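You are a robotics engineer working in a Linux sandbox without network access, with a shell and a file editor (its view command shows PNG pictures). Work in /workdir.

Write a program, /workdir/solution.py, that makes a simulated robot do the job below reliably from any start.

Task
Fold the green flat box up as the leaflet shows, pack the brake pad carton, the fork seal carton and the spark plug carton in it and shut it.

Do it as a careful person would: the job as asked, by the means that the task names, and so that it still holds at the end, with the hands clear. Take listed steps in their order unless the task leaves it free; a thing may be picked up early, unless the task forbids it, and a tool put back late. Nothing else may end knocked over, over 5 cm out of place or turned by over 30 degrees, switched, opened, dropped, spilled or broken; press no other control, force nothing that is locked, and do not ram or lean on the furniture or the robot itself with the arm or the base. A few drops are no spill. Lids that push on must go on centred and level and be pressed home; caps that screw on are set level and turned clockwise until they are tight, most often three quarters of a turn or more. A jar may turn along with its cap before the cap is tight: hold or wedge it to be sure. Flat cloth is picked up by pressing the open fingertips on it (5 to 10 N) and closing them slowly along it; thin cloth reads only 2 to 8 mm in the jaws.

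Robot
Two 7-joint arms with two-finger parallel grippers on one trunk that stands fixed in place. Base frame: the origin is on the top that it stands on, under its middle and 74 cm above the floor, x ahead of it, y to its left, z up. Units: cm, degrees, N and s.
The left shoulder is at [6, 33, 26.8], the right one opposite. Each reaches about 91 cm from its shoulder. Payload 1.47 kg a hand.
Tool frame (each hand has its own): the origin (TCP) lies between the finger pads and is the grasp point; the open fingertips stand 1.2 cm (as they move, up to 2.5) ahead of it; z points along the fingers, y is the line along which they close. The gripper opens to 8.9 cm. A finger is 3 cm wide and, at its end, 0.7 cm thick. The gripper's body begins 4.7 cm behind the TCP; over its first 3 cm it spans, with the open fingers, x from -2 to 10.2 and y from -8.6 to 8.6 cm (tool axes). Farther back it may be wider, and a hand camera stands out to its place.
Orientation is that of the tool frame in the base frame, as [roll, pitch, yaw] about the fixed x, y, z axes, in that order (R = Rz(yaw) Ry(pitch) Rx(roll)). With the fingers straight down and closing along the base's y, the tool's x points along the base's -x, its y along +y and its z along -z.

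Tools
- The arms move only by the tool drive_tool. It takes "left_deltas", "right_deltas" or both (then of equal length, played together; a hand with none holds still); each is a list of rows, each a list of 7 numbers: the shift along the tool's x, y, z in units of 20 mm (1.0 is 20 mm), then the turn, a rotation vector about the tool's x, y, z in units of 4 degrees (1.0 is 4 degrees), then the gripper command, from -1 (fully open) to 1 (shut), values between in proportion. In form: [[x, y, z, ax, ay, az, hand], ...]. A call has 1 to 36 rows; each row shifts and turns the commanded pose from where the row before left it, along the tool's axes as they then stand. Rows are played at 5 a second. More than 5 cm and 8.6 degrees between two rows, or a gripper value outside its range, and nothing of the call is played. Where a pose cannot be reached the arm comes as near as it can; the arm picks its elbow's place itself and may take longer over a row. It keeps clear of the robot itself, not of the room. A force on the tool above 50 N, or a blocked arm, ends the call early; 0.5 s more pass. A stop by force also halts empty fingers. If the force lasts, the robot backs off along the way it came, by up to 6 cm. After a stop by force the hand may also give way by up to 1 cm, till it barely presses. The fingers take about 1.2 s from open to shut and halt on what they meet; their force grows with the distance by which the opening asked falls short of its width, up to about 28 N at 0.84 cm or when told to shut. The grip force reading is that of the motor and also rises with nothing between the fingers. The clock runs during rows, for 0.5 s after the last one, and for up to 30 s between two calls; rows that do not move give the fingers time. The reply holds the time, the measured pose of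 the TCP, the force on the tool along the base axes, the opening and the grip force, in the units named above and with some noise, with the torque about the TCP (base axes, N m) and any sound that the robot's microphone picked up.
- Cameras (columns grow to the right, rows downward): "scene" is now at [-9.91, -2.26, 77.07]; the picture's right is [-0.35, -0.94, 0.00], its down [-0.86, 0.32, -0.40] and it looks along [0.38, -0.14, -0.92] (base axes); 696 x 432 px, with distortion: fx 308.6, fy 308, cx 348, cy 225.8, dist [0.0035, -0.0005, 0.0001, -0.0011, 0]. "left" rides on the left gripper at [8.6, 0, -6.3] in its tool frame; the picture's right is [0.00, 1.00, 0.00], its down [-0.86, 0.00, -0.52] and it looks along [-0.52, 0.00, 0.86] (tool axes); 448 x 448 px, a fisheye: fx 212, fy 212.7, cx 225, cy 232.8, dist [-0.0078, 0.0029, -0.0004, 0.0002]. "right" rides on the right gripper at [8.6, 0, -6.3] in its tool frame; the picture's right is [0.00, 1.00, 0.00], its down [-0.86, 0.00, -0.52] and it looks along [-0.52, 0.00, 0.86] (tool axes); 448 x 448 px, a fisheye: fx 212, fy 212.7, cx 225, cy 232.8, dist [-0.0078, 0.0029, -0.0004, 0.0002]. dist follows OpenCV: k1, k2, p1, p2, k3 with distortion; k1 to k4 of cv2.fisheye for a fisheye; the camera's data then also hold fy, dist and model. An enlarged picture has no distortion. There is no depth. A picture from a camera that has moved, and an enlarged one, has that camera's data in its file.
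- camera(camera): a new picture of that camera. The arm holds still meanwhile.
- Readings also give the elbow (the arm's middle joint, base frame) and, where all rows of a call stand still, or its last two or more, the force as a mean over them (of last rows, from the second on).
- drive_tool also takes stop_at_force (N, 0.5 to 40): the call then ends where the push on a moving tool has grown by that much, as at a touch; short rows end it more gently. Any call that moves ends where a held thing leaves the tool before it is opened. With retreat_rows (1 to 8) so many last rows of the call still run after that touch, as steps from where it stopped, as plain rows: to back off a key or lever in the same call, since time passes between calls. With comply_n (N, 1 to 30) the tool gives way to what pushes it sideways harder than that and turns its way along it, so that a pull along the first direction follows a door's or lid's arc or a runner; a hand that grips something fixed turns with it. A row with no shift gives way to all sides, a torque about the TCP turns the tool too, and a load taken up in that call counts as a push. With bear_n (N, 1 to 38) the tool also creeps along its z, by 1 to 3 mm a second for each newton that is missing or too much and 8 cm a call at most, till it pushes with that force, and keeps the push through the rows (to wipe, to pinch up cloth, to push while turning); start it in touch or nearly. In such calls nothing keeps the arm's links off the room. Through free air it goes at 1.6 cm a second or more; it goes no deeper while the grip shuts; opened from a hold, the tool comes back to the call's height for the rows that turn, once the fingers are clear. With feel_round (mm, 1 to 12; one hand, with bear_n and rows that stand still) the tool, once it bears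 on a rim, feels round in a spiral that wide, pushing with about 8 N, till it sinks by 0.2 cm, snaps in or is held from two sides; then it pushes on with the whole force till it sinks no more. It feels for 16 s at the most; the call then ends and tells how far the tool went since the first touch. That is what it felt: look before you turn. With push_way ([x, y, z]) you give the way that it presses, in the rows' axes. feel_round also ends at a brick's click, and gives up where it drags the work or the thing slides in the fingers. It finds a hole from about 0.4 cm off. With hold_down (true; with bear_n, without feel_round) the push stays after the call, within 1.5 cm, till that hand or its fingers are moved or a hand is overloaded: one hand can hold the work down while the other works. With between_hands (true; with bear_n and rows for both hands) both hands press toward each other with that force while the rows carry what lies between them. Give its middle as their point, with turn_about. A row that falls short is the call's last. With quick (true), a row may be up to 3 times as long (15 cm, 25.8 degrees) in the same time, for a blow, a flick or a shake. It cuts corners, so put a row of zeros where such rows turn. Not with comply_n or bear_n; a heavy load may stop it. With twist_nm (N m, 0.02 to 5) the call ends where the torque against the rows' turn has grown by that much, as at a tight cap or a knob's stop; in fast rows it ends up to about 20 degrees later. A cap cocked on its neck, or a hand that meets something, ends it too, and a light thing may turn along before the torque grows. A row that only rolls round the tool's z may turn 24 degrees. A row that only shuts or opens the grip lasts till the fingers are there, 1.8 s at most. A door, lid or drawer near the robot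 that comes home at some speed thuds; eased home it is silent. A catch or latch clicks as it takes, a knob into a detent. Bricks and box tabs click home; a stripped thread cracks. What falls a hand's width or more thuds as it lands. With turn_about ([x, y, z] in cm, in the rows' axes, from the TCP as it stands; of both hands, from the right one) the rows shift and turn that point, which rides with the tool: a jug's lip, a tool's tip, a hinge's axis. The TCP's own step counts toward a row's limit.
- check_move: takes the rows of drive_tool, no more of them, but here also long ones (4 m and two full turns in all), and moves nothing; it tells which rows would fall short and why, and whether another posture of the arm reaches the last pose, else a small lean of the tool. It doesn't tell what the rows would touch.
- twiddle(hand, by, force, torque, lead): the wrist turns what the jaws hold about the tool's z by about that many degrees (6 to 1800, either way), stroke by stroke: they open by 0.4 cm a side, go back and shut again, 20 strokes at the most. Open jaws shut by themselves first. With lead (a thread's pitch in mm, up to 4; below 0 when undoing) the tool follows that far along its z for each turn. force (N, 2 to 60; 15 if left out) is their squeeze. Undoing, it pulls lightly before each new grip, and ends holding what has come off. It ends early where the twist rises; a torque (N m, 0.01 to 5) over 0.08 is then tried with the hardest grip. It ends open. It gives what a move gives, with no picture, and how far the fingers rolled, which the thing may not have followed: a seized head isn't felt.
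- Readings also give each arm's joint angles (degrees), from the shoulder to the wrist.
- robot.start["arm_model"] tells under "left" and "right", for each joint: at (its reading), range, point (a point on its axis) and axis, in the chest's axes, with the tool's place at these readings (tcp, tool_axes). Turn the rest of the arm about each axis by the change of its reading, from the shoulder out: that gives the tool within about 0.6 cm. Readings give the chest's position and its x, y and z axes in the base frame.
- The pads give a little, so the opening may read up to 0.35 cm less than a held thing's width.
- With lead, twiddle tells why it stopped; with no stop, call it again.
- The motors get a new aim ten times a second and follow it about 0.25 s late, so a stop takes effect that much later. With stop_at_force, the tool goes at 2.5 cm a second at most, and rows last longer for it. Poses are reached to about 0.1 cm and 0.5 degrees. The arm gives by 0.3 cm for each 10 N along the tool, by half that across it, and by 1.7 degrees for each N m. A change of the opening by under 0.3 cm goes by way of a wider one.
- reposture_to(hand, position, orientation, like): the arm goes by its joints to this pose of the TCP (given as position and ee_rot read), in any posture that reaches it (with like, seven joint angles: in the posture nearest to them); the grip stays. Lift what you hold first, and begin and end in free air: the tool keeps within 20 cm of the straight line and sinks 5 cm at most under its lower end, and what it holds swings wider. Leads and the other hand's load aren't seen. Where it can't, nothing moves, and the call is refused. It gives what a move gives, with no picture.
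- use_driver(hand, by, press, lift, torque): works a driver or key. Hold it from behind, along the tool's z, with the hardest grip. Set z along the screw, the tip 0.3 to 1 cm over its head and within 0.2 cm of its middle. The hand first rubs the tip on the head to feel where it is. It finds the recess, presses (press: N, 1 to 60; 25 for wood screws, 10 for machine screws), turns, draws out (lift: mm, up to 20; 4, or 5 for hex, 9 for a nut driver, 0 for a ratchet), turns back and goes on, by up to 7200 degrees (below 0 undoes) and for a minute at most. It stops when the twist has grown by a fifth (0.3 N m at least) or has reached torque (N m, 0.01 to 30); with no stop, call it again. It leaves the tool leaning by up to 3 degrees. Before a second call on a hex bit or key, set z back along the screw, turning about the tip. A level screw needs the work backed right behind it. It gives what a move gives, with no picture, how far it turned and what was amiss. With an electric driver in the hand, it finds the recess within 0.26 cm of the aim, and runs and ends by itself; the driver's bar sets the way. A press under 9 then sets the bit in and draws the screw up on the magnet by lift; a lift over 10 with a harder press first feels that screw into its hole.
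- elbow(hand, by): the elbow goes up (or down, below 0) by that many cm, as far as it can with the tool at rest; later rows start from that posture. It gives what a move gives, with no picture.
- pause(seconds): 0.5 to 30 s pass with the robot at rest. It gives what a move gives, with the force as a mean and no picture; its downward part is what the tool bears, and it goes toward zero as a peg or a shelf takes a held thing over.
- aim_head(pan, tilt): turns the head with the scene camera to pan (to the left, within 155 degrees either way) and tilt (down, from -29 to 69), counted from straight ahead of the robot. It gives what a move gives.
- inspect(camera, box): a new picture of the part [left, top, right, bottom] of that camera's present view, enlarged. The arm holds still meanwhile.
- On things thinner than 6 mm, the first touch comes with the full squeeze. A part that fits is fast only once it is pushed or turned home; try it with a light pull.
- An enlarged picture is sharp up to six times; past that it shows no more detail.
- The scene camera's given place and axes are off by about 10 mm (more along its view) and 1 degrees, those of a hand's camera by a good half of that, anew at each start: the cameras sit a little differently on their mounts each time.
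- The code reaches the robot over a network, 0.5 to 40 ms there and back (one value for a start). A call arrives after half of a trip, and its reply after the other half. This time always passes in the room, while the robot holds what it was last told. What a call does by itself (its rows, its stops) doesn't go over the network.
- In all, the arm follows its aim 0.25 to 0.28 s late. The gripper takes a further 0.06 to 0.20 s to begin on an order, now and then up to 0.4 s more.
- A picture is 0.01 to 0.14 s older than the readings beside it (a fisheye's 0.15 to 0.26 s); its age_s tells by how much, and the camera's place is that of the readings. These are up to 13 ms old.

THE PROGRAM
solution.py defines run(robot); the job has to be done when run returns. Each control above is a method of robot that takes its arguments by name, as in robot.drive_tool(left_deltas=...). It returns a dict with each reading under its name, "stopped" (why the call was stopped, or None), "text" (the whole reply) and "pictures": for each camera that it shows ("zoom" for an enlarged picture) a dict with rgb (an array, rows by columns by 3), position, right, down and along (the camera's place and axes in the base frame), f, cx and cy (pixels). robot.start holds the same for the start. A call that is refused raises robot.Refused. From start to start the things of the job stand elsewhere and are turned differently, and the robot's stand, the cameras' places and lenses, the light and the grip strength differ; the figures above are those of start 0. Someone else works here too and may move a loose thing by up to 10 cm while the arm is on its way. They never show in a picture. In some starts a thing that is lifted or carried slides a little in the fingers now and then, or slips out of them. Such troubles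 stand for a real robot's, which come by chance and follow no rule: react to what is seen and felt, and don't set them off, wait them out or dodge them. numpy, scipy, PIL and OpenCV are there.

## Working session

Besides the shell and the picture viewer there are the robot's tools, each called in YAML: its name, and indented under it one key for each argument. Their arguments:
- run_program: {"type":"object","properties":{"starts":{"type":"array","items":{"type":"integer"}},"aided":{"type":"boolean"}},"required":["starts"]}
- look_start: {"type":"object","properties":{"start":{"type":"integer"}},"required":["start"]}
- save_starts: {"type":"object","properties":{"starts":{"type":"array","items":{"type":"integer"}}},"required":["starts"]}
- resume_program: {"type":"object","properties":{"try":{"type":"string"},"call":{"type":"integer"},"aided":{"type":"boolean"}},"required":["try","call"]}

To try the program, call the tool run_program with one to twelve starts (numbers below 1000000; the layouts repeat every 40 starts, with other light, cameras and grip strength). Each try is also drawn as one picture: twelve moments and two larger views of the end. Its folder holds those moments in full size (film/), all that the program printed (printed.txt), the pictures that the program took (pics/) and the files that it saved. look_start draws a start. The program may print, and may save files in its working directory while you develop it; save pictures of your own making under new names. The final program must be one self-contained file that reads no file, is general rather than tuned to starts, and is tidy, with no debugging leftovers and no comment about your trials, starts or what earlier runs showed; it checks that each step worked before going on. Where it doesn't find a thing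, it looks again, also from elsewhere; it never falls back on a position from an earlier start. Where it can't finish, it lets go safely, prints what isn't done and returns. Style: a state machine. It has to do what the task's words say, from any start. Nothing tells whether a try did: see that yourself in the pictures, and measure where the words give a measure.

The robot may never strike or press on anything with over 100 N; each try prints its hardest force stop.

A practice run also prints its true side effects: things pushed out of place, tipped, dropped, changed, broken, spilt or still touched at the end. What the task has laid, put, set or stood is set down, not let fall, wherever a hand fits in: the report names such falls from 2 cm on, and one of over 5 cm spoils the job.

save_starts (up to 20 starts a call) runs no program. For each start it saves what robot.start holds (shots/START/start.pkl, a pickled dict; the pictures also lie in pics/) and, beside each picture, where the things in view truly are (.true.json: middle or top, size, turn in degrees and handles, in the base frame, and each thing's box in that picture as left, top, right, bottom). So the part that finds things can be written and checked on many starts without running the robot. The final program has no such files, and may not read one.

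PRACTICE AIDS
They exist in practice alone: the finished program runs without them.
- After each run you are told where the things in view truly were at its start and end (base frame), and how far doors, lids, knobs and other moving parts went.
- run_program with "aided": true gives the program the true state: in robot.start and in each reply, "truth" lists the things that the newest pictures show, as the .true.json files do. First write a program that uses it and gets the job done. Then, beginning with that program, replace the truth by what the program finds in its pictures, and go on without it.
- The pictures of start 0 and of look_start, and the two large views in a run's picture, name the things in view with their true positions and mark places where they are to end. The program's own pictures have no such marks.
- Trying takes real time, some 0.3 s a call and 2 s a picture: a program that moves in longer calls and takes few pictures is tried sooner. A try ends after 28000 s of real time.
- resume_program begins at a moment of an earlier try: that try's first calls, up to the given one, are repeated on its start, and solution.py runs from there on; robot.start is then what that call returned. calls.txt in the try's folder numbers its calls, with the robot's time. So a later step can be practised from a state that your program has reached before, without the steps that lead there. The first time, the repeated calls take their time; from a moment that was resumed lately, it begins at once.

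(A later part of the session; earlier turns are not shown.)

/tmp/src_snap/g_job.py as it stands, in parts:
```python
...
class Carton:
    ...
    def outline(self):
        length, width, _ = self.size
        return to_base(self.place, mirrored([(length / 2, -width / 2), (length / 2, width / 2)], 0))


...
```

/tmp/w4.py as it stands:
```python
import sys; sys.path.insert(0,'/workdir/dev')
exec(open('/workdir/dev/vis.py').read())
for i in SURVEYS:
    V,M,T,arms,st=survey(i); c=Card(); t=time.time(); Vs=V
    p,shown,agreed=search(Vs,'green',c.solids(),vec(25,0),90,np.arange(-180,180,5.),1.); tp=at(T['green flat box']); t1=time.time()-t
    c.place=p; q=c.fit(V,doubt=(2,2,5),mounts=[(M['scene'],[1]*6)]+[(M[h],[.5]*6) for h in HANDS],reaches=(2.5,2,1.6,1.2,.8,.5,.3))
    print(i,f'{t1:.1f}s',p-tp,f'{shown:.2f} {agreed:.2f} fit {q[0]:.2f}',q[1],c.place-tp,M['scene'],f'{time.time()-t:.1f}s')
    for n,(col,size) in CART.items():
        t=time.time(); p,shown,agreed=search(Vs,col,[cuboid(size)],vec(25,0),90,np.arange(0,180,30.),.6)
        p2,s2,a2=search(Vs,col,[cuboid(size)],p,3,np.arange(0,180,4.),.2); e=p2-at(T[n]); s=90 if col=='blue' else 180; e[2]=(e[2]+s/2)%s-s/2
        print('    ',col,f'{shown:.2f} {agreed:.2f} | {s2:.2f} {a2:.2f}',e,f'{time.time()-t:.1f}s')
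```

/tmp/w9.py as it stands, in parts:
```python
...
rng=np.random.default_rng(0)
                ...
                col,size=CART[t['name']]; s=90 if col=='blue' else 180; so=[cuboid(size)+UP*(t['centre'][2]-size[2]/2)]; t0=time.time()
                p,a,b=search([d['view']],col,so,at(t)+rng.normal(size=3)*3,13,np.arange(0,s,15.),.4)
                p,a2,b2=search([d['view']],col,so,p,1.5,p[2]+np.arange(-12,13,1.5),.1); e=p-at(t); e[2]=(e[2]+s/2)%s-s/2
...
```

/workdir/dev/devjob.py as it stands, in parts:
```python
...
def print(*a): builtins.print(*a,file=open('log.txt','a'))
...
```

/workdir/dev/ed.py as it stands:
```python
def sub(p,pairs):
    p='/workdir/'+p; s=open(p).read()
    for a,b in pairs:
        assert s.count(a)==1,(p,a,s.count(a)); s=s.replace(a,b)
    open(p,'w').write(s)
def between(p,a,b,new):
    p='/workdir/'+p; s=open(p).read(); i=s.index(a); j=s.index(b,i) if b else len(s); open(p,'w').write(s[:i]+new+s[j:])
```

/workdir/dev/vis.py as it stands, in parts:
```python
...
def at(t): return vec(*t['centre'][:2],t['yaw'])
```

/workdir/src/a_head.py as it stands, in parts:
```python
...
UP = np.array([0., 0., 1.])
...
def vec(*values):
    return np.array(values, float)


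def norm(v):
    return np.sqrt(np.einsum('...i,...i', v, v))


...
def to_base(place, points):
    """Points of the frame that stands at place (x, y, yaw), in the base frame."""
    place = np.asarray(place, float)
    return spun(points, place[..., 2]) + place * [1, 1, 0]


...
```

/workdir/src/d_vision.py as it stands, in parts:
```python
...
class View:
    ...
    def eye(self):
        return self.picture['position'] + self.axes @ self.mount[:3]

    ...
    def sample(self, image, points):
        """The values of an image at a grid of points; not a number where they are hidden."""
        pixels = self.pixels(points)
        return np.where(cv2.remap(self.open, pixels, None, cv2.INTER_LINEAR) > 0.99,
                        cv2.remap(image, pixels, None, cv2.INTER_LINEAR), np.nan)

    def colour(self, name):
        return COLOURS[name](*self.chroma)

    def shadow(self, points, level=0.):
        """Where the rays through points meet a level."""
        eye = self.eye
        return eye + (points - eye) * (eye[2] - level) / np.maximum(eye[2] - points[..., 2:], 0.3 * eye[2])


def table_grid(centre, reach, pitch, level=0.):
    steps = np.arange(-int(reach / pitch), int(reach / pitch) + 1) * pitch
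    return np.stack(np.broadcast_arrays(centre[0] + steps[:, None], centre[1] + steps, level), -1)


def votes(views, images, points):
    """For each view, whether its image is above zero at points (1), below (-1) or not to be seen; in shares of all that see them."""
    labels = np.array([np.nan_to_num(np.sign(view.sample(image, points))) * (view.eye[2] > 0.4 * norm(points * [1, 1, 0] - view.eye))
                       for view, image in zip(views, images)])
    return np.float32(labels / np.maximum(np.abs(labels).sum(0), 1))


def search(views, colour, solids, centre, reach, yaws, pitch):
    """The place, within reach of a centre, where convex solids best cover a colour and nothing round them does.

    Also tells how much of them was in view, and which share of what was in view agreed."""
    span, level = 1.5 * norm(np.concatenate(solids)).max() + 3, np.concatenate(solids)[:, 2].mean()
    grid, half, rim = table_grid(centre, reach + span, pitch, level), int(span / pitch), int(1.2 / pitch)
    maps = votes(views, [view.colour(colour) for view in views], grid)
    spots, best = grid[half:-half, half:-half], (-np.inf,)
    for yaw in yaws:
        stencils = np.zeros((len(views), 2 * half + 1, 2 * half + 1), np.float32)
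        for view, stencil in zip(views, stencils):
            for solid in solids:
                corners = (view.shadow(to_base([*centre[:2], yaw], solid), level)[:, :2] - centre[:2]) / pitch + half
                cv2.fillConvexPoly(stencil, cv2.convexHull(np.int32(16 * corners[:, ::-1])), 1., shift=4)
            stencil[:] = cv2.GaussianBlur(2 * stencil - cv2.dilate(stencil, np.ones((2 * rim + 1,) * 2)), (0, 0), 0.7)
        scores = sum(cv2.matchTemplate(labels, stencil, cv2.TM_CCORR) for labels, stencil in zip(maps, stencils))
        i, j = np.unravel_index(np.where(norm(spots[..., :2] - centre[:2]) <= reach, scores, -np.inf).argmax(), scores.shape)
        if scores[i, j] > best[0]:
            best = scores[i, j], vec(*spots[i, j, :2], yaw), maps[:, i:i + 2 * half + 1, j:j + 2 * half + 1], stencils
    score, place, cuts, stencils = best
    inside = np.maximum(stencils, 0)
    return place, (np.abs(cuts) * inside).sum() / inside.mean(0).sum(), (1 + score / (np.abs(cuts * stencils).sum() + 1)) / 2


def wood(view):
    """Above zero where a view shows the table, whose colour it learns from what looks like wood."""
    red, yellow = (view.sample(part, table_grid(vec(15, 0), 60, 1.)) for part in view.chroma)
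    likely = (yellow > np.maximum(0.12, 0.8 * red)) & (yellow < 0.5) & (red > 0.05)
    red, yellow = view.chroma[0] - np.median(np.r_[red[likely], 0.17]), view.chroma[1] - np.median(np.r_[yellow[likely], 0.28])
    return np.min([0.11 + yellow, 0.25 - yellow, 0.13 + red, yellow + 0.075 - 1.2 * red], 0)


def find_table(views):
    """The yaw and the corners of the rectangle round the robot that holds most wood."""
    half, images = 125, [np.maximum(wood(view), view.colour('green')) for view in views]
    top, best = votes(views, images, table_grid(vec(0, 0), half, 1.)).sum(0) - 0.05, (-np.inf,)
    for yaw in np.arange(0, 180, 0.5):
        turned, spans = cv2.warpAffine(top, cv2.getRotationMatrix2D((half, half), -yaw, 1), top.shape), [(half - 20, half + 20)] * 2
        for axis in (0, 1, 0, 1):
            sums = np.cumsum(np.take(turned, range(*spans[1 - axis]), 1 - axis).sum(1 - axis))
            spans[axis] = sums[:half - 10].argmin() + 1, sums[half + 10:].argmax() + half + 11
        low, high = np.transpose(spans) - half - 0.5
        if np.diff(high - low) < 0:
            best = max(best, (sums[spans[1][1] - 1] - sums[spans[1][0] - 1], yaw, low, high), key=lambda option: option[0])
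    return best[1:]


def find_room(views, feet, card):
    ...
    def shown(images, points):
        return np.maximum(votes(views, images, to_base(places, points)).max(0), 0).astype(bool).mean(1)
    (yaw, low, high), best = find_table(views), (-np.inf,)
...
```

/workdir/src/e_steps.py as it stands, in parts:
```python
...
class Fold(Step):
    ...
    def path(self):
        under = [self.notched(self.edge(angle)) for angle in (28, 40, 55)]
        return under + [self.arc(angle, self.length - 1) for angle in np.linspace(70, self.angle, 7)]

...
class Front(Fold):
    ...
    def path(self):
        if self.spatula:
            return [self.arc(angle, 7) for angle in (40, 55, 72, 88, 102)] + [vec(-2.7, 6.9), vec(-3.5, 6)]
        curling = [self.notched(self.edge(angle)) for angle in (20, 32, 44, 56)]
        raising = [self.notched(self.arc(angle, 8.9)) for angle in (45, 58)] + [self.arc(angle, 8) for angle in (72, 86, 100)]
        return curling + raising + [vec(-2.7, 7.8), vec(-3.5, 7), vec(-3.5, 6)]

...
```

View /workdir/view/a.png

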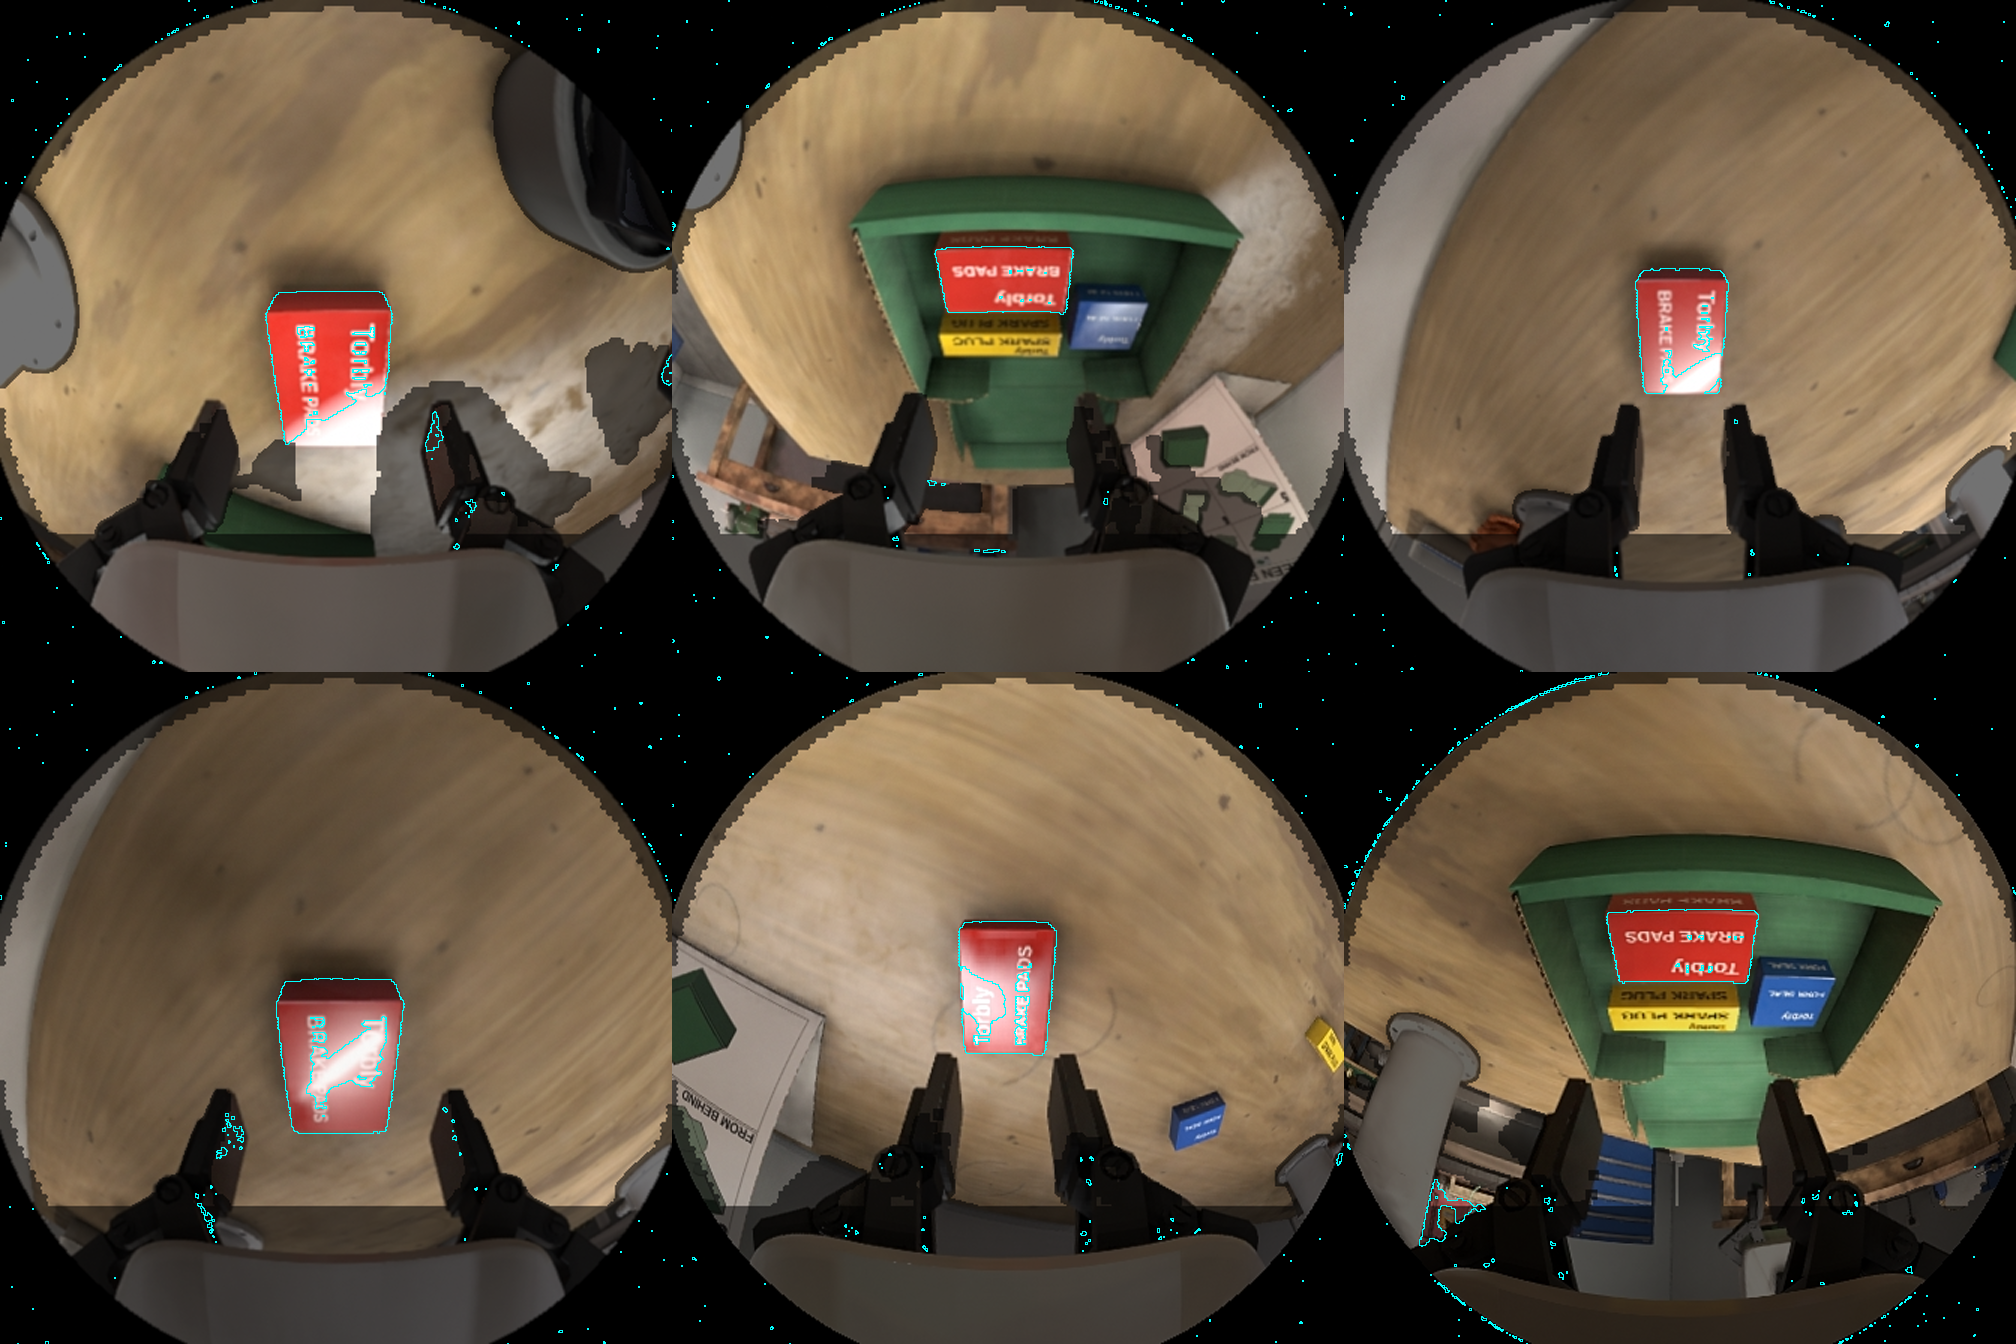

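```bash
cd /workdir; python - <<'EOF'
import sys; sys.path.insert(0,'dev')
from ed import *
f='src/d_vision.py'
between(f,"def votes(","def search(",'''def votes(views, images, points):
    """What the image of each view has at points, or 0 if it does not see them, shared among the views that do."""
    values = np.array([np.where(view.eye[2] > 0.4 * norm(points * [1, 1, 0] - view.eye), view.sample(np.float32(image), points), np.nan)
                       for view, image in zip(views, images)])
    return np.float32(np.nan_to_num(values) / np.maximum(np.isfinite(values).sum(0), 1))


''')
sub(f,[("[view.colour(colour) for view in views], grid)","[view.evidence(colour) for view in views], grid)"),
("    def shadow(self",'''    def evidence(self, name):
        """1 for a colour and -1 for others; print and glare tell little."""
        pale = (self.colour('grey') > -0.04) | (self.picture['rgb'][..., 1] > 240)
        return np.where(self.colour(name) > 0, 1, np.where(pale, -0.1, -1))

    def shadow(self'''),
("(0, 0), 0.7)\n        scores","(0, 0), max(0.7, 0.25 / pitch))\n        scores"),
("[np.maximum(wood(view), view.colour('green')) for view in views]","[np.sign(np.maximum(wood(view), view.colour('green'))) for view in views]"),
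("        return np.maximum(votes(views, images, to_base(places, points)).max(0), 0).astype(bool).mean(1)","        return (votes(views, images, to_base(places, points)) > 0).any(0).mean(1)")])
EOF
export OMP_NUM_THREADS=1 OPENBLAS_NUM_THREADS=1; python /tmp/w9.py 88 33 153 8 48 128 113 | awk '$4>0.5' | cut -c1-70 | pr -2 -t -w 150; python /tmp/w4.py | cut -c1-60 | pr -2 -t -w 130
```

```text
0 blue z12 0.96 0.97 | 0.99 1.00 [-0.02 -0.1  -3.5 ] 0.1s		   65 yellow z12 0.98 0.97 | 1.00 0.99 [0.04 0.05 1.5 ] 0.1s
1 blue z6 0.94 0.97 | 0.97 1.00 [-0.09 -0.11 -2.  ] 0.1s		   66 yellow z6 0.99 0.98 | 0.99 1.00 [0.04 0.04 0.  ] 0.1s
2 yellow z12 0.97 0.94 | 0.99 0.98 [ 0.01  0.14 -2.  ] 0.1s		   67 red z12 0.95 0.92 | 0.98 0.99 [ 0.09 -0.	 -1.5 ] 0.1s
3 yellow z6 0.98 0.94 | 0.98 0.99 [-0.2	  0.13 -0.5 ] 0.1s		   68 red z6 0.94 0.93 | 0.97 0.96 [-0.01 -0.23 -4.5 ] 0.1s
4 red z12 0.99 0.90 | 0.99 0.99 [ 0.12	0.04 -2.5 ] 0.1s		   69 red z14 0.97 0.87 | 0.96 0.91 [ 0.4  -0.21 -1.  ] 0.1s
5 red z6 0.98 0.96 | 0.98 0.99 [-0.1   0.07 -2.5 ] 0.1s			   69 blue z14 0.98 0.97 | 0.99 1.00 [ 0.27 -0.03 -1.  ] 0.1s
61 blue z6 0.96 0.92 | 0.98 1.00 [ 0.03	 0.03 -4.5 ] 0.1s		   69 yellow z14 0.98 0.98 | 1.00 0.99 [ 0.18 -0.13 -1.	 ] 0.1s
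62 yellow z12 1.00 0.98 | 1.00 0.99 [-0.1  0.1	1.5] 0.1s		   70 yellow z12 0.78 0.92 | 0.86 0.92 [ 0.38  0.46 -2.5 ] 0.1s
63 yellow z6 0.99 0.97 | 1.00 1.00 [ 0.01 -0.02	 0.  ] 0.1s		   0 blue z12 0.87 0.97 | 0.89 1.00 [-0.04 -0.02 -2.  ] 0.1s
64 red z12 0.96 0.98 | 0.96 0.99 [-0.07	 0.13  3.  ] 0.1s		   1 blue z6 0.79 0.94 | 0.81 0.99 [-0.08 -0.13 -0.5 ] 0.1s
65 red z6 0.82 0.88 | 0.77 0.95 [-0.23 -0.03 -6.  ] 0.1s		   2 yellow z12 0.98 0.96 | 1.00 0.99 [ 0.12 -0.12 -2.	] 0.1s
66 red z14 0.97 0.86 | 0.97 0.92 [ 0.22 -0.06 -1.  ] 0.1s		   3 yellow z7 0.99 0.96 | 1.00 0.99 [-0.09 -0.07 -2.  ] 0.1s
66 blue z14 0.97 0.98 | 0.98 0.99 [ 0.14  0.11 -2.5 ] 0.1s		   4 red z12 0.96 0.96 | 0.96 0.99 [-0.06  0.01 -2.5 ] 0.1s
66 yellow z14 0.97 0.90 | 0.98 0.98 [ 0.18 -0.18 -1.  ] 0.1s		   5 red z6 0.96 0.93 | 0.95 0.97 [-0.12  0.02 -2.5 ] 0.1s
67 yellow z12 0.54 0.85 | 0.53 0.88 [  0.     1.05 -34.	 ] 0.1s		   61 blue z6 0.93 0.82 | 0.95 0.91 [ -0.1    0.07 -34.5 ] 0.1s
0 blue z12 0.94 0.97 | 0.98 1.00 [-0.02	 0.19 -5.  ] 0.1s		   62 yellow z12 0.99 0.97 | 1.00 1.00 [-0.05  0.03 -1.5 ] 0.1s
1 blue z6 0.92 0.96 | 0.99 1.00 [-0.07	0.19 -2.  ] 0.1s		   63 yellow z12 1.00 0.95 | 1.00 1.00 [ 0.08  0.01 -1.5 ] 0.1s
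2 yellow z12 0.98 0.91 | 0.99 0.98 [-0.01  0.15 -3.  ] 0.1s		   64 yellow z6 0.94 0.90 | 0.96 0.95 [ 0.08 -0.01 -1.5 ] 0.1s
3 yellow z6 0.96 0.84 | 0.96 0.96 [-0.01  0.19 -1.5 ] 0.1s		   65 red z12 0.89 0.95 | 0.88 0.98 [-0.02  0.11  3.  ] 0.1s
4 red z12 0.99 0.96 | 0.99 0.99 [-0.09	0.09 -3.  ] 0.1s		   66 red z6 0.83 0.79 | 0.82 0.85 [ -0.47  -0.35 -12.	] 0.1s
5 red z6 0.95 0.92 | 0.98 1.00 [ 0.05  0.16 -1.5 ] 0.1s			   67 red z14 0.93 0.81 | 0.93 0.91 [ 0.31 -0.12 -2.5 ] 0.1s
61 blue z6 0.93 0.94 | 0.98 0.99 [-0.11 -0.14 -6.  ] 0.1s		   67 blue z14 0.93 0.93 | 0.93 0.98 [ 0.29  0.16 -4.  ] 0.1s
63 yellow z6 0.99 0.98 | 1.00 1.00 [-0.09 -0.15	 0.  ] 0.1s		   67 yellow z14 0.96 0.90 | 0.96 0.93 [ 0.13 -0.02  3.5 ] 0.1s
64 red z12 0.97 0.98 | 0.98 0.99 [-0.06	 0.02 -4.5 ] 0.1s		   68 yellow z12 0.57 0.91 | 0.58 0.92 [ 0.2   0.24 -7.	 ] 0.1s
65 red z12 0.83 0.88 | 0.80 0.97 [ 0.05	 0.01 -4.5 ] 0.1s		   0 blue z12 0.94 0.96 | 0.98 1.00 [ 0.16 -0.1	 -2.  ] 0.1s
66 red z6 0.82 0.92 | 0.79 0.98 [ 0.   -0.13  3.  ] 0.1s		   1 blue z6 0.86 0.94 | 0.89 0.99 [ 0.11 -0.06 -3.5 ] 0.1s
67 red z14 0.96 0.90 | 0.97 0.93 [-0.03 -0.41 -7.  ] 0.1s		   4 red z12 0.80 0.92 | 0.80 0.98 [-0.16 -0.05 -1.  ] 0.1s
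67 blue z14 0.97 0.94 | 0.99 0.99 [ 0.18 -0.16 -7.  ] 0.1s		   5 red z6 0.81 0.79 | 0.77 0.96 [-0.23  0.02	5.  ] 0.1s
67 yellow z14 0.99 0.97 | 0.98 0.97 [ 0.04 -0.28 -2.5 ] 0.1s		   59 blue z6 0.89 0.98 | 0.89 0.99 [ 0.09  0.07 -6.  ] 0.1s
0 blue z12 0.94 0.98 | 0.95 1.00 [-0.19	 0.18 -5.  ] 0.1s		   60 yellow z12 0.99 0.99 | 1.00 0.99 [-0.1  -0.03  1.5 ] 0.1s
1 blue z6 0.92 0.98 | 0.97 1.00 [-0.24	0.16 -3.5 ] 0.1s		   61 yellow z6 0.99 0.89 | 1.00 1.00 [-0.13 -0.14  0.	] 0.1s
2 yellow z12 0.98 0.89 | 1.00 0.99 [-0.15 -0.04 -3.  ] 0.1s		   62 red z12 0.86 0.94 | 0.88 0.98 [-0.06 -0.09  3.  ] 0.1s
3 yellow z7 0.98 0.92 | 1.00 1.00 [-0.07 -0.03 -1.5 ] 0.1s		   63 red z6 0.68 0.86 | 0.66 0.95 [-0.05 -0.11 -3.  ] 0.1s
4 red z12 0.78 0.94 | 0.77 0.98 [-0.12	0.12 -1.5 ] 0.1s		   64 red z14 0.96 0.91 | 0.97 0.92 [ 0.38 -0.2	 -1.  ] 0.1s
5 red z6 0.80 0.93 | 0.82 0.99 [-0.12  0.13 -1.5 ] 0.1s			   64 blue z14 0.95 0.95 | 0.94 0.97 [ 0.3   0.02 -2.5 ] 0.1s
76 blue z6 0.80 0.96 | 0.90 0.99 [-0.04	 0.13 -3.  ] 0.1s		   64 yellow z14 0.96 0.95 | 0.96 0.97 [ 0.02 -0.01 -1.	 ] 0.1s
78 yellow z6 0.97 0.96 | 0.98 1.00 [ 0.02 -0.01	 0.  ] 0.1s		   0 blue z12 0.89 0.98 | 0.98 1.00 [-0.04  0.21 -2.  ] 0.1s
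79 red z12 0.92 0.88 | 0.95 0.98 [ 0.03	 0.18 -3.  ] 0.1s		   1 blue z6 0.92 0.99 | 0.97 0.99 [-0.06  0.11 -5.  ] 0.1s
80 red z6 0.90 0.88 | 0.92 0.97 [ 0.01 -0.03 -1.5 ] 0.1s		   2 yellow z12 0.98 0.93 | 1.00 1.00 [-0.01  0.18 -1.5 ] 0.1s
81 red z14 0.97 0.89 | 0.97 0.90 [  0.08  -0.43 -10.  ] 0.1s		   3 yellow z6 0.98 0.90 | 0.99 0.99 [ 0.03  0.09 -1.5 ] 0.1s
81 blue z14 0.97 0.97 | 0.97 0.99 [ 0.23 -0.19 -7.  ] 0.1s		   4 red z12 0.81 0.94 | 0.87 0.97 [-0.06  0.03 -4.5 ] 0.1s
81 yellow z14 0.95 0.90 | 0.95 0.98 [ 0.1   0.09 -2.5 ] 0.1s		   5 red z6 0.93 0.96 | 0.95 0.99 [ 0.03  0.09 -1.5 ] 0.1s
82 yellow z12 0.56 0.80 | 0.56 0.84 [  0.67  -1.91 -26.5 ] 0.1s		   61 blue z6 0.86 0.99 | 0.98 1.00 [ 0.07 -0.04  0.  ] 0.1s
0 blue z12 0.96 0.97 | 0.97 1.00 [ 0.03	 0.05 -2.  ] 0.1s		   63 yellow z7 0.98 0.98 | 1.00 1.00 [-0.13  0.    0.	] 0.1s
1 blue z6 0.95 0.97 | 0.95 1.00 [ 0.07	0.07 -2.  ] 0.1s		   64 red z12 0.93 0.93 | 0.93 0.99 [ 0.08 -0.03  3.  ] 0.1s
2 yellow z12 0.99 0.99 | 1.00 0.99 [ 0.2  -0.02 -2.  ] 0.1s		   65 red z12 0.93 0.94 | 0.97 0.99 [ 0.01 -0.12  3.  ] 0.1s
3 yellow z6 0.97 0.89 | 1.00 0.99 [ 0.21 -0.06 -2.  ] 0.1s		   66 red z6 0.92 0.96 | 0.92 0.99 [ 0.06 -0.12	 3.  ] 0.1s
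4 red z12 0.97 0.96 | 0.97 0.98 [ 0.11 -0.11 -2.5 ] 0.1s		   67 red z14 0.97 0.83 | 0.97 0.91 [ -0.11  -0.52 -10.	 ] 0.1s
5 red z6 0.97 0.89 | 0.96 0.94 [ 0.05 -0.14 -2.5 ] 0.1s			   67 blue z14 0.98 0.93 | 0.97 0.99 [ 0.29 -0.27 -4.  ] 0.1s
64 blue z6 0.93 0.87 | 0.95 0.99 [ 0.04 -0.05 -4.5 ] 0.1s		   67 yellow z14 0.97 0.96 | 0.99 1.00 [ 0.02 -0.27 -1.	 ] 0.1s
0 2.3s [ 1.3  0.  -2. ] 0.96 0.96 fit 0.97 [0.2	 0.23 0.28]	 7 2.3s [2.3 0.5 1. ] 0.91 0.94 fit 0.99 [0.26 0.25 0.29] [ 0
     red 0.90 0.94 | 0.89 0.97 [0.1 0.	5. ] 0.7s		      red 0.96 0.94 | 0.94 0.97 [ 0.6 -0.5 -3. ] 0.7s
     blue 0.87 0.96 | 0.90 0.99 [-0.   0.1  3. ] 0.6s		      blue 0.85 0.96 | 0.86 0.99 [ 0.2 -0.3  5. ] 0.7s
     yellow 0.97 0.96 | 0.91 0.96 [ 0.1	 0.  -2. ] 0.7s		      yellow 0.95 0.94 | 0.98 0.95 [ 0.5 -0.4  1. ] 0.7s
23 2.0s [ 0.6 -0.6 -1. ] 0.98 0.97 fit 0.97 [0.23 0.23 0.27]	 9 2.1s [ 0.5  0.7 -3. ] 0.97 0.96 fit 0.95 [0.25 0.24 0.32]
     red 0.89 0.94 | 0.88 0.97 [ 0.1 -0.2 -1. ] 0.7s		      red 0.97 0.96 | 0.97 0.99 [ 0.  0. -1.] 0.7s
     blue 0.84 0.97 | 0.88 1.00 [ 0.1 -0.3 -2. ] 0.6s		      blue 0.89 0.95 | 0.88 0.99 [ 0.  -0.1  2. ] 0.7s
     yellow 0.83 0.95 | 0.80 0.98 [ 0.2 -0.2  0. ] 0.7s		      yellow 0.87 0.98 | 0.89 0.99 [ 0.	 -0.1  0. ] 0.8s
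1 2.1s [-0.5  1.3  4. ] 0.98 0.92 fit 0.98 [0.35 0.35 0.34]	 16 2.3s [ 2.2 -0.5 -2. ] 0.92 0.96 fit 0.97 [0.15 0.24 0.27]
     red 1.13 0.82 | 0.85 0.95 [ 0.   0.5 -7. ] 0.5s		      red 0.96 0.94 | 0.96 0.97 [ 0.1 -0.1 -5. ] 0.7s
     blue 0.95 0.96 | 0.95 0.99 [ 0.1  0.1 -6. ] 0.4s		      blue 0.92 0.90 | 0.91 0.90 [ 0.2 -0.   2. ] 0.6s
     yellow 0.99 0.90 | 0.98 0.97 [0.  0.1 0. ] 0.5s		      yellow 0.84 0.94 | 0.84 0.93 [ 0.	 0. -2.] 0.7s
5 1.5s [0.1 0.3 2. ] 0.99 0.97 fit 0.98 [0.36 0.34 0.34] [-0	 31 2.3s [-0.4	1.1  3. ] 0.98 0.93 fit 0.99 [0.12 0.21 0.25]
     red 0.95 0.90 | 0.94 0.98 [-0.1 -0.1 -3. ] 0.6s		      red 0.90 0.96 | 0.89 0.97 [ 0.2 -0.2 -3. ] 0.7s
     blue 1.00 0.91 | 0.93 0.99 [-0.2 -0.2  6. ] 0.6s		      blue 0.90 0.94 | 0.83 1.00 [0.2 0.  2. ] 0.7s
     yellow 0.97 0.86 | 0.97 0.97 [-0.1 -0.2  1. ] 0.6s		      yellow 0.95 0.93 | 0.96 0.97 [ 0.1 -0.1 -3. ] 0.8s
33 2.0s [-1.3  0.9  0. ] 0.97 0.95 fit 0.94 [0.39 0.4  0.39]	 27 2.4s [ 0.3	0.9 -1. ] 0.90 0.91 fit 0.98 [0.11 0.19 0.25]
     red 0.92 0.93 | 0.95 0.97 [ 0.1 -0.1 -4. ] 0.7s		      red 0.90 0.92 | 0.82 0.99 [ 0.  0. -2.] 0.7s
     blue 0.89 0.95 | 0.95 0.99 [ 0.1 -0.1 -6. ] 0.7s		      blue 0.85 0.93 | 0.87 0.98 [ 0.  0. -8.] 0.7s
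     yellow 0.71 0.83 | 0.94 0.95 [ 0.3	 0.1 -3. ] 0.7s		      yellow 0.85 0.98 | 0.85 0.98 [-0.1 -0.1 -1. ] 0.8s
20 2.5s [ 0.  -1.7  3. ] 0.98 0.93 fit 0.98 [0.35 0.34 0.35]	 12 2.2s [-0.2	0.7 -1. ] 0.97 0.96 fit 0.97 [0.33 0.36 0.34]
     red 0.77 0.90 | 0.77 0.92 [-0.3 -0.2  3. ] 0.7s		      red 0.97 0.93 | 0.96 0.98 [ 0.  -0.2  4. ] 0.8s
     blue 0.85 0.96 | 0.84 0.98 [-0.4  0.  -4. ] 0.7s		      blue 0.98 0.93 | 0.95 1.00 [-0.1 -0.2  1. ] 0.7s
     yellow 0.85 0.78 | 0.93 0.90 [-0.3 -0.1  1. ] 0.7s		      yellow 0.99 0.91 | 0.97 0.99 [-0.2 -0.3  0. ] 0.7s
```

```bash
cd /workdir; python - <<'EOF'
import sys; sys.path.insert(0,'dev')
from ed import *
f='src/d_vision.py'
between(f,"def search(","def wood(",'''def search(views, colour, solids, centre, reach, yaws, pitch):
    """The place, within reach of a centre, where convex solids best cover a colour that ends at their outline.

    Also tells how much of them was in view, and how well what was in view agreed."""
    span, level = 1.5 * norm(np.concatenate(solids)).max() + 3, np.concatenate(solids)[:, 2].mean()
    grid, half = table_grid(centre, reach + span, pitch, level), int(span / pitch)
    maps = votes(views, [view.evidence(colour) for view in views], grid)
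    spots, size, best = grid[half:-half, half:-half], 2 * half + 1, (-np.inf,)
    for yaw in yaws:
        insides = np.zeros((len(views), 3 * size, 3 * size), np.float32)
        for (view, inside), solid in itertools.product(zip(views, insides), solids):
            corners = (view.shadow(to_base([*centre[:2], yaw], solid), level)[:, :2] - centre[:2]) / pitch + half
            cv2.fillConvexPoly(inside, cv2.convexHull(np.int32(16 * (3 * corners[:, ::-1] + 1))), 1., shift=4)
        insides = insides.reshape(-1, size, 3, size, 3).mean((2, 4))
        rims = 2 * ndimage.gaussian_filter(insides, (0, 1.2 / pitch, 1.2 / pitch)) * (1 - insides)
        scores = sum(cv2.matchTemplate(labels, inside, cv2.TM_CCORR) - cv2.matchTemplate(np.maximum(labels, 0), rim, cv2.TM_CCORR)
                     for labels, inside, rim in zip(maps, insides, rims))
        i, j = np.unravel_index(np.where(norm(spots[..., :2] - centre[:2]) <= reach, scores, -np.inf).argmax(), scores.shape)
        if scores[i, j] > best[0]:
            seen = (np.abs(maps[:, i:i + size, j:j + size]) * insides).sum() + 1
            best = scores[i, j], vec(*spots[i, j, :2], yaw), seen / (insides.sum((1, 2)).mean() + 1), scores[i, j] / seen
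    return best[1:]


def find_carton(views, carton, centre, reach, level):
    """The place of a carton that stands at a level within reach of a centre, and how surely it was seen."""
    solids = [np.array(list(itertools.product((-0.5, 0.5), (-0.5, 0.5), (0, 1)))) * carton.size + level * UP]
    place = search(views, carton.colour, solids, centre, reach, np.arange(0, carton.symmetry, 22.5), 0.5)[0]
    place = search(views, carton.colour, solids, place, 3, np.arange(0, carton.symmetry, 9.), 0.25)[0]
    place, seen, agreed = search(views, carton.colour, solids, place, 0.8, place[2] + np.arange(-8, 9, 2.), 0.125)
    return place, agreed * min(1, seen / 0.6)


''')
t=open('/tmp/w9.py').read()
a=t.index("                p,a,b=search"); 
t=t[:a]+'''                K=type('K',(),dict(size=size,colour=col,symmetry=s)); p,q=find_carton([d['view']],K,at(t)+rng.normal(size=3)*3,13,t['centre'][2]-size[2]/2); e=p-at(t); e[2]=(e[2]+s/2)%s-s/2
                print(k,col[0],f'z{tcp[2]:.0f} {q:.2f}',e.round(1),f'{time.time()-t0:.1f}s')
'''
open('/tmp/w9.py','w').write(t)
t=open('/tmp/w4.py').read()
a=t.index("        t=time.time(); p,shown,agreed=search(Vs,col")
t=t[:a]+'''        t=time.time(); s=90 if col=='blue' else 180; K=type('K',(),dict(size=size,colour=col,symmetry=s)); p,q=find_carton(V,K,vec(25,0),90,0.); e=p-at(T[n]); e[2]=(e[2]+s/2)%s-s/2
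        print('    ',col,f'{q:.2f}',e.round(1),f'{time.time()-t:.1f}s')
'''
open('/tmp/w4.py','w').write(t)
EOF
export OMP_NUM_THREADS=1 OPENBLAS_NUM_THREADS=1; (python /tmp/w9.py 88 33 153 8 48 128 113 | pr -4 -t -w 170 > /tmp/o1 &  python /tmp/w4.py | cut -c1-44 | pr -3 -t -w 140; wait); cat /tmp/o1
```

```text
0 3.7s [ 1.3  0.  -2. ] 0.96 0.90 fit 0.97 [   33 3.4s [-1.3  0.9  0. ] 0.97 0.88 fit 0.94    16 3.4s [ 2.2 -0.5 -2. ] 0.92 0.89 fit 0.97
     red 0.89 [ 0.1 -0.	  1. ] 1.5s	       	    red 0.89 [ 0.1  0.	-2. ] 1.4s	      	   red 0.89 [ 0.2 -0.1	1. ] 1.5s
     blue 0.91 [0.  0.1 2. ] 1.0s	       	    blue 0.96 [0. 0. 1.] 0.8s		      	   blue 0.86 [ 0.1 -0.1	 0. ] 1.1s
     yellow 0.82 [ 0.2	0.  -3. ] 1.5s	       	    yellow 0.78 [ 0.2  0.  -4. ] 1.1s	      	   yellow 0.71 [ 0.  -0.1  0. ] 1.5s
23 3.6s [ 0.6 -0.6 -1. ] 0.98 0.92 fit 0.97    20 3.3s [ 0.  -1.7  3. ] 0.98 0.83 fit 0.98    31 3.9s [ 0.6  1.1 -2. ] 0.96 0.88 fit 0.99
     red 0.84 [ 0.1 -0.2  2. ] 1.5s	       	    red 0.61 [-0.5  0.	 3. ] 1.2s	      	   red 0.88 [ 0.1 -0.1 -1. ] 1.5s
     blue 0.97 [ 0.1 -0.2  0. ] 1.0s	       	    blue 0.93 [-0.5  0.1  0. ] 0.7s	      	   blue 0.97 [ 0.1 -0.1 -1. ] 1.0s
     yellow 0.87 [ 0.1 -0.1 -1. ] 1.5s	       	    yellow 0.55 [-0.4 -0.1  2. ] 1.1s	      	   yellow 0.87 [ 0. -0. -1.] 1.7s
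1 4.2s [-0.5  1.3  4. ] 0.98 0.80 fit 0.98 [   7 3.6s [ 1.3 -0.5  1. ] 0.91 0.85 fit 0.99 [   27 3.6s [ 0.3  0.9 -1. ] 0.90 0.78 fit 0.98
     red 0.79 [ 0.   0.4 -2. ] 1.5s	       	    red 0.86 [ 0.5 -0.3 -1. ] 1.2s	      	   red 0.96 [ 0. -0.  1.] 1.4s
     blue 0.95 [ 0.   0.1 -1. ] 1.0s	       	    blue 0.96 [ 0.2 -0.3  0. ] 0.7s	      	   blue 0.97 [ 0. -0. -1.] 1.0s
     yellow 0.87 [0.  0.2 1. ] 1.5s	       	    yellow 0.75 [ 0.4 -0.5  1. ] 1.3s	      	   yellow 0.87 [-0.1 -0.1  0. ] 1.7s
5 3.6s [0.1 0.3 2. ] 0.99 0.90 fit 0.98 [0.3   9 3.1s [-0.5  0.7 -3. ] 0.96 0.91 fit 0.96 [   12 3.7s [-0.2  0.7 -1. ] 0.97 0.89 fit 0.97
     red 0.89 [-0.2 -0.2  0. ] 1.5s	       	    red 0.94 [-0.  0.  1.] 1.3s		      	   red 0.88 [-0.1 -0.2	0. ] 1.4s
     blue 0.76 [-24.4  38.5 -10. ] 1.0s	       	    blue 0.95 [ 0.1 -0.1  1. ] 0.9s	      	   blue 0.82 [-37.2 -43.9  31. ] 0.8s
     yellow 0.87 [-0.  -0.1  0. ] 1.4s	       	    yellow 0.90 [-0.1 -0.1  0. ] 1.3s	      	   yellow 0.92 [-0.2 -0.3 -1. ] 1.4s
START 88				  67 y z14 0.84 [ 0.  -0.2  1. ] 0.2s	    68 r z6 0.89 [ 0. -0.  2.] 0.2s	      4 r z12 0.84 [-0.1  0.   0. ] 0.2s
0 b z12 0.98 [ 0. -0.  0.] 0.1s		  68 r z12 0.00 [ -1.5	11.5 -48. ] 0.2s    69 r z14 0.58 [ 0.1 -0.1  1. ] 0.2s	      5 r z6 0.84 [-0.1 -0.   0. ] 0.2s
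1 b z6 0.98 [-0.1 -0.1	0. ] 0.1s	  68 b z12 0.34 [-0.8  5.  34. ] 0.1s	    69 b z14 0.97 [ 0.2 -0.1  0. ] 0.1s	      59 b z6 0.98 [0.1 0.1 0. ] 0.1s
2 y z12 0.84 [0.  0.1 0. ] 0.2s		  68 y z12 0.46 [ -3.2	 2.4 -54. ] 0.2s    69 y z14 0.96 [ 0.2 -0.1  1. ] 0.2s	      60 y z12 0.91 [-0.1 -0.1	0. ] 0.2s
3 y z6 0.88 [-0.   0.3	0. ] 0.2s	  START 153				    70 r z12 0.00 [ -3.2   3.8 -30. ] 0.2s    61 y z6 0.95 [-0.1 -0.1  0. ] 0.2s
4 r z12 0.96 [ 0.1 -0.	 0. ] 0.2s	  0 b z12 0.99 [-0.1  0.2 -1. ] 0.1s	    70 b z12 0.06 [-4.8	 0.9 25. ] 0.1s	      62 r z12 0.87 [ 0.1 -0.1	0. ] 0.2s
5 r z6 0.91 [-0.1 -0.	0. ] 0.2s	  1 b z6 0.99 [-0.2  0.1 -1. ] 0.1s	    70 y z12 0.74 [ 0.1	 0.3 -2. ] 0.2s	      63 r z6 0.80 [0.1 0.  0. ] 0.2s
61 b z6 0.98 [-0.  0.  0.] 0.1s		  2 y z12 0.93 [-0.1 -0.1 -1. ] 0.2s	    START 48				      64 r z14 0.60 [ 0.3 -0.2	1. ] 0.2s
62 y z12 0.90 [-0.   0.1  0. ] 0.2s	  3 y z7 0.95 [-0.  0. -1.] 0.2s	    0 b z12 0.97 [-0.1 -0.1  0. ] 0.1s	      64 b z14 0.83 [ 0.2  0.  -1. ] 0.1s
63 y z6 0.96 [-0.  0.  0.] 0.2s		  4 r z12 0.89 [-0.   0.2  0. ] 0.2s	    1 b z6 0.95 [-0.1 -0.1  0. ] 0.1s	      64 y z14 0.91 [-0.  -0.1	1. ] 0.2s
64 r z12 0.94 [-0.   0.1  0. ] 0.2s	  5 r z6 0.91 [-0.2  0.2  0. ] 0.2s	    2 y z12 0.93 [ 0.1 -0.   0. ] 0.2s	      65 r z12 0.00 [-15.3  -1.5 -66. ] 0.2s
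65 r z6 0.90 [0.1 0.1 0. ] 0.2s		  76 b z6 0.97 [-0.   0.2 -2. ] 0.1s	    3 y z7 0.95 [ 0.  -0.1  0. ] 0.2s	      65 b z12 0.08 [ -5.   0. -38.] 0.1s
66 r z14 0.60 [ 0.2 -0.1  1. ] 0.2s	  78 y z6 0.93 [ 0.1 -0.   0. ] 0.2s	    4 r z12 0.91 [-0.1	0.   0. ] 0.2s	      65 y z12 0.81 [0.2 0.3 0. ] 0.2s
66 b z14 0.95 [0.2 0.1 0. ] 0.1s	  79 r z12 0.88 [-0.   0.2  0. ] 0.2s	    5 r z6 0.86 [-0.1  0.1  0. ] 0.2s	      START 113
66 y z14 0.88 [ 0.2 -0.2  0. ] 0.2s	  80 r z6 0.86 [ 0. -0.	 0.] 0.2s	    61 b z6 0.98 [-0.1	0.1  0. ] 0.1s	      0 b z12 0.99 [ 0.1  0.2 -1. ] 0.1s
67 r z12 0.00 [ 1.9 14.	 38. ] 0.2s	  81 r z14 0.59 [ 0.2 -0.   1. ] 0.2s	    62 y z12 0.94 [-0.1	 0.   0. ] 0.2s	      1 b z6 0.99 [ 0.1	 0.1 -1. ] 0.1s
67 b z12 0.05 [ -5.6   0.5 -40. ] 0.1s	  81 b z14 0.96 [ 0.1 -0.2  1. ] 0.1s	    63 y z12 0.95 [0.1 0.  0. ] 0.2s	      2 y z12 0.92 [ 0.1  0.2 -1. ] 0.2s
67 y z12 0.55 [ -1.    0.8 -37. ] 0.2s	  81 y z14 0.92 [0.2 0.1 0. ] 0.2s	    64 y z6 0.72 [ 0.1 -0.   0. ] 0.2s	      3 y z6 0.93 [ 0.	 0.1 -1. ] 0.2s
START 33				  82 r z12 0.01 [ 2.1  3.2 80. ] 0.2s	    65 r z12 0.84 [-0.	 0.1  0. ] 0.2s	      4 r z12 0.91 [0.1 0.2 0. ] 0.2s
0 b z12 0.98 [ 0.   0.1 -1. ] 0.1s	  82 b z12 0.25 [-0.9  5.4 36. ] 0.1s	    66 r z6 0.34 [-0.	0.1  0. ] 0.2s	      5 r z6 0.91 [0.1 0.1 0. ] 0.2s
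1 b z6 0.99 [ 0.   0.2 -1. ] 0.1s	  82 y z12 0.39 [ 0.2  0.2 -9. ] 0.3s	    67 r z14 0.58 [0.1 0.1 1. ] 0.2s	      61 b z6 0.99 [0.1 0.  0. ] 0.1s
2 y z12 0.82 [-0.   0.2 -1. ] 0.2s	  START 8				    67 b z14 0.88 [0.3 0.1 1. ] 0.1s	      63 y z7 0.95 [-0.1  0.1  0. ] 0.2s
3 y z6 0.76 [-0.1  0.1	1. ] 0.2s	  0 b z12 0.97 [0. 0. 0.] 0.1s		    67 y z14 0.82 [0. 0. 1.] 0.2s	      64 r z12 0.97 [ 0. -0.  0.] 0.2s
4 r z12 0.93 [-0.1 -0.	 0. ] 0.2s	  1 b z6 0.97 [0.1 0.1 0. ] 0.2s	    68 r z12 0.00 [ 6.2 17.9 12. ] 0.2s	      65 r z12 0.95 [-0.1 -0.	0. ] 0.2s
5 r z6 0.95 [0.1 0.2 0. ] 0.2s		  2 y z12 0.89 [ 0.2 -0.1  0. ] 0.3s	    68 b z12 0.06 [ -5.4   0.1 -40. ] 0.1s    66 r z6 0.94 [-0.	 -0.1  0. ] 0.2s
61 b z6 0.99 [0. 0. 0.] 0.1s		  3 y z6 0.92 [0.2 0.  0. ] 0.2s	    68 y z12 0.64 [-0.3	 0.2 -9. ] 0.2s	      67 r z14 0.65 [ 0.  -0.2	2. ] 0.2s
63 y z6 0.95 [-0.1 -0.1	 0. ] 0.2s	  4 r z12 0.91 [ 0.  -0.1  0. ] 0.2s	    START 128				      67 b z14 0.96 [ 0.3 -0.3	1. ] 0.1s
64 r z12 0.95 [-0.1  0.	  0. ] 0.2s	  5 r z6 0.75 [ 0.1 -0.1  0. ] 0.2s	    0 b z12 0.99 [ 0.2 -0.1  0. ] 0.1s	      67 y z14 0.96 [-0.  -0.3	1. ] 0.2s
65 r z12 0.90 [-0.1 -0.1  0. ] 0.2s	  64 b z6 0.97 [0.1 0.	2. ] 0.1s	    1 b z6 0.97 [ 0.1 -0.1  0. ] 0.1s	      68 r z12 0.01 [ 0.3  1.7 -9. ] 0.2s
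66 r z6 0.90 [-0.  -0.1	 0. ] 0.3s	  65 y z12 0.91 [ 0. -0.  2.] 0.2s	    2 y z12 0.29 [ 0.1 -0.1  0. ] 0.2s	      68 b z12 0.18 [ -2.3   4.1 -38. ] 0.1s
67 r z14 0.71 [ 0.  -0.2  1. ] 0.2s	  66 y z6 0.95 [ 0.1 -0.1  0. ] 0.2s	    3 y z6 0.28 [ 0.2  0.1 -2. ] 0.2s	      68 y z12 0.41 [-0.6  3.  82. ] 0.2s
67 b z14 0.98 [ 0.1 -0.1  0. ] 0.1s	  67 r z12 0.94 [ 0.1 -0.1  0. ] 0.2s
```

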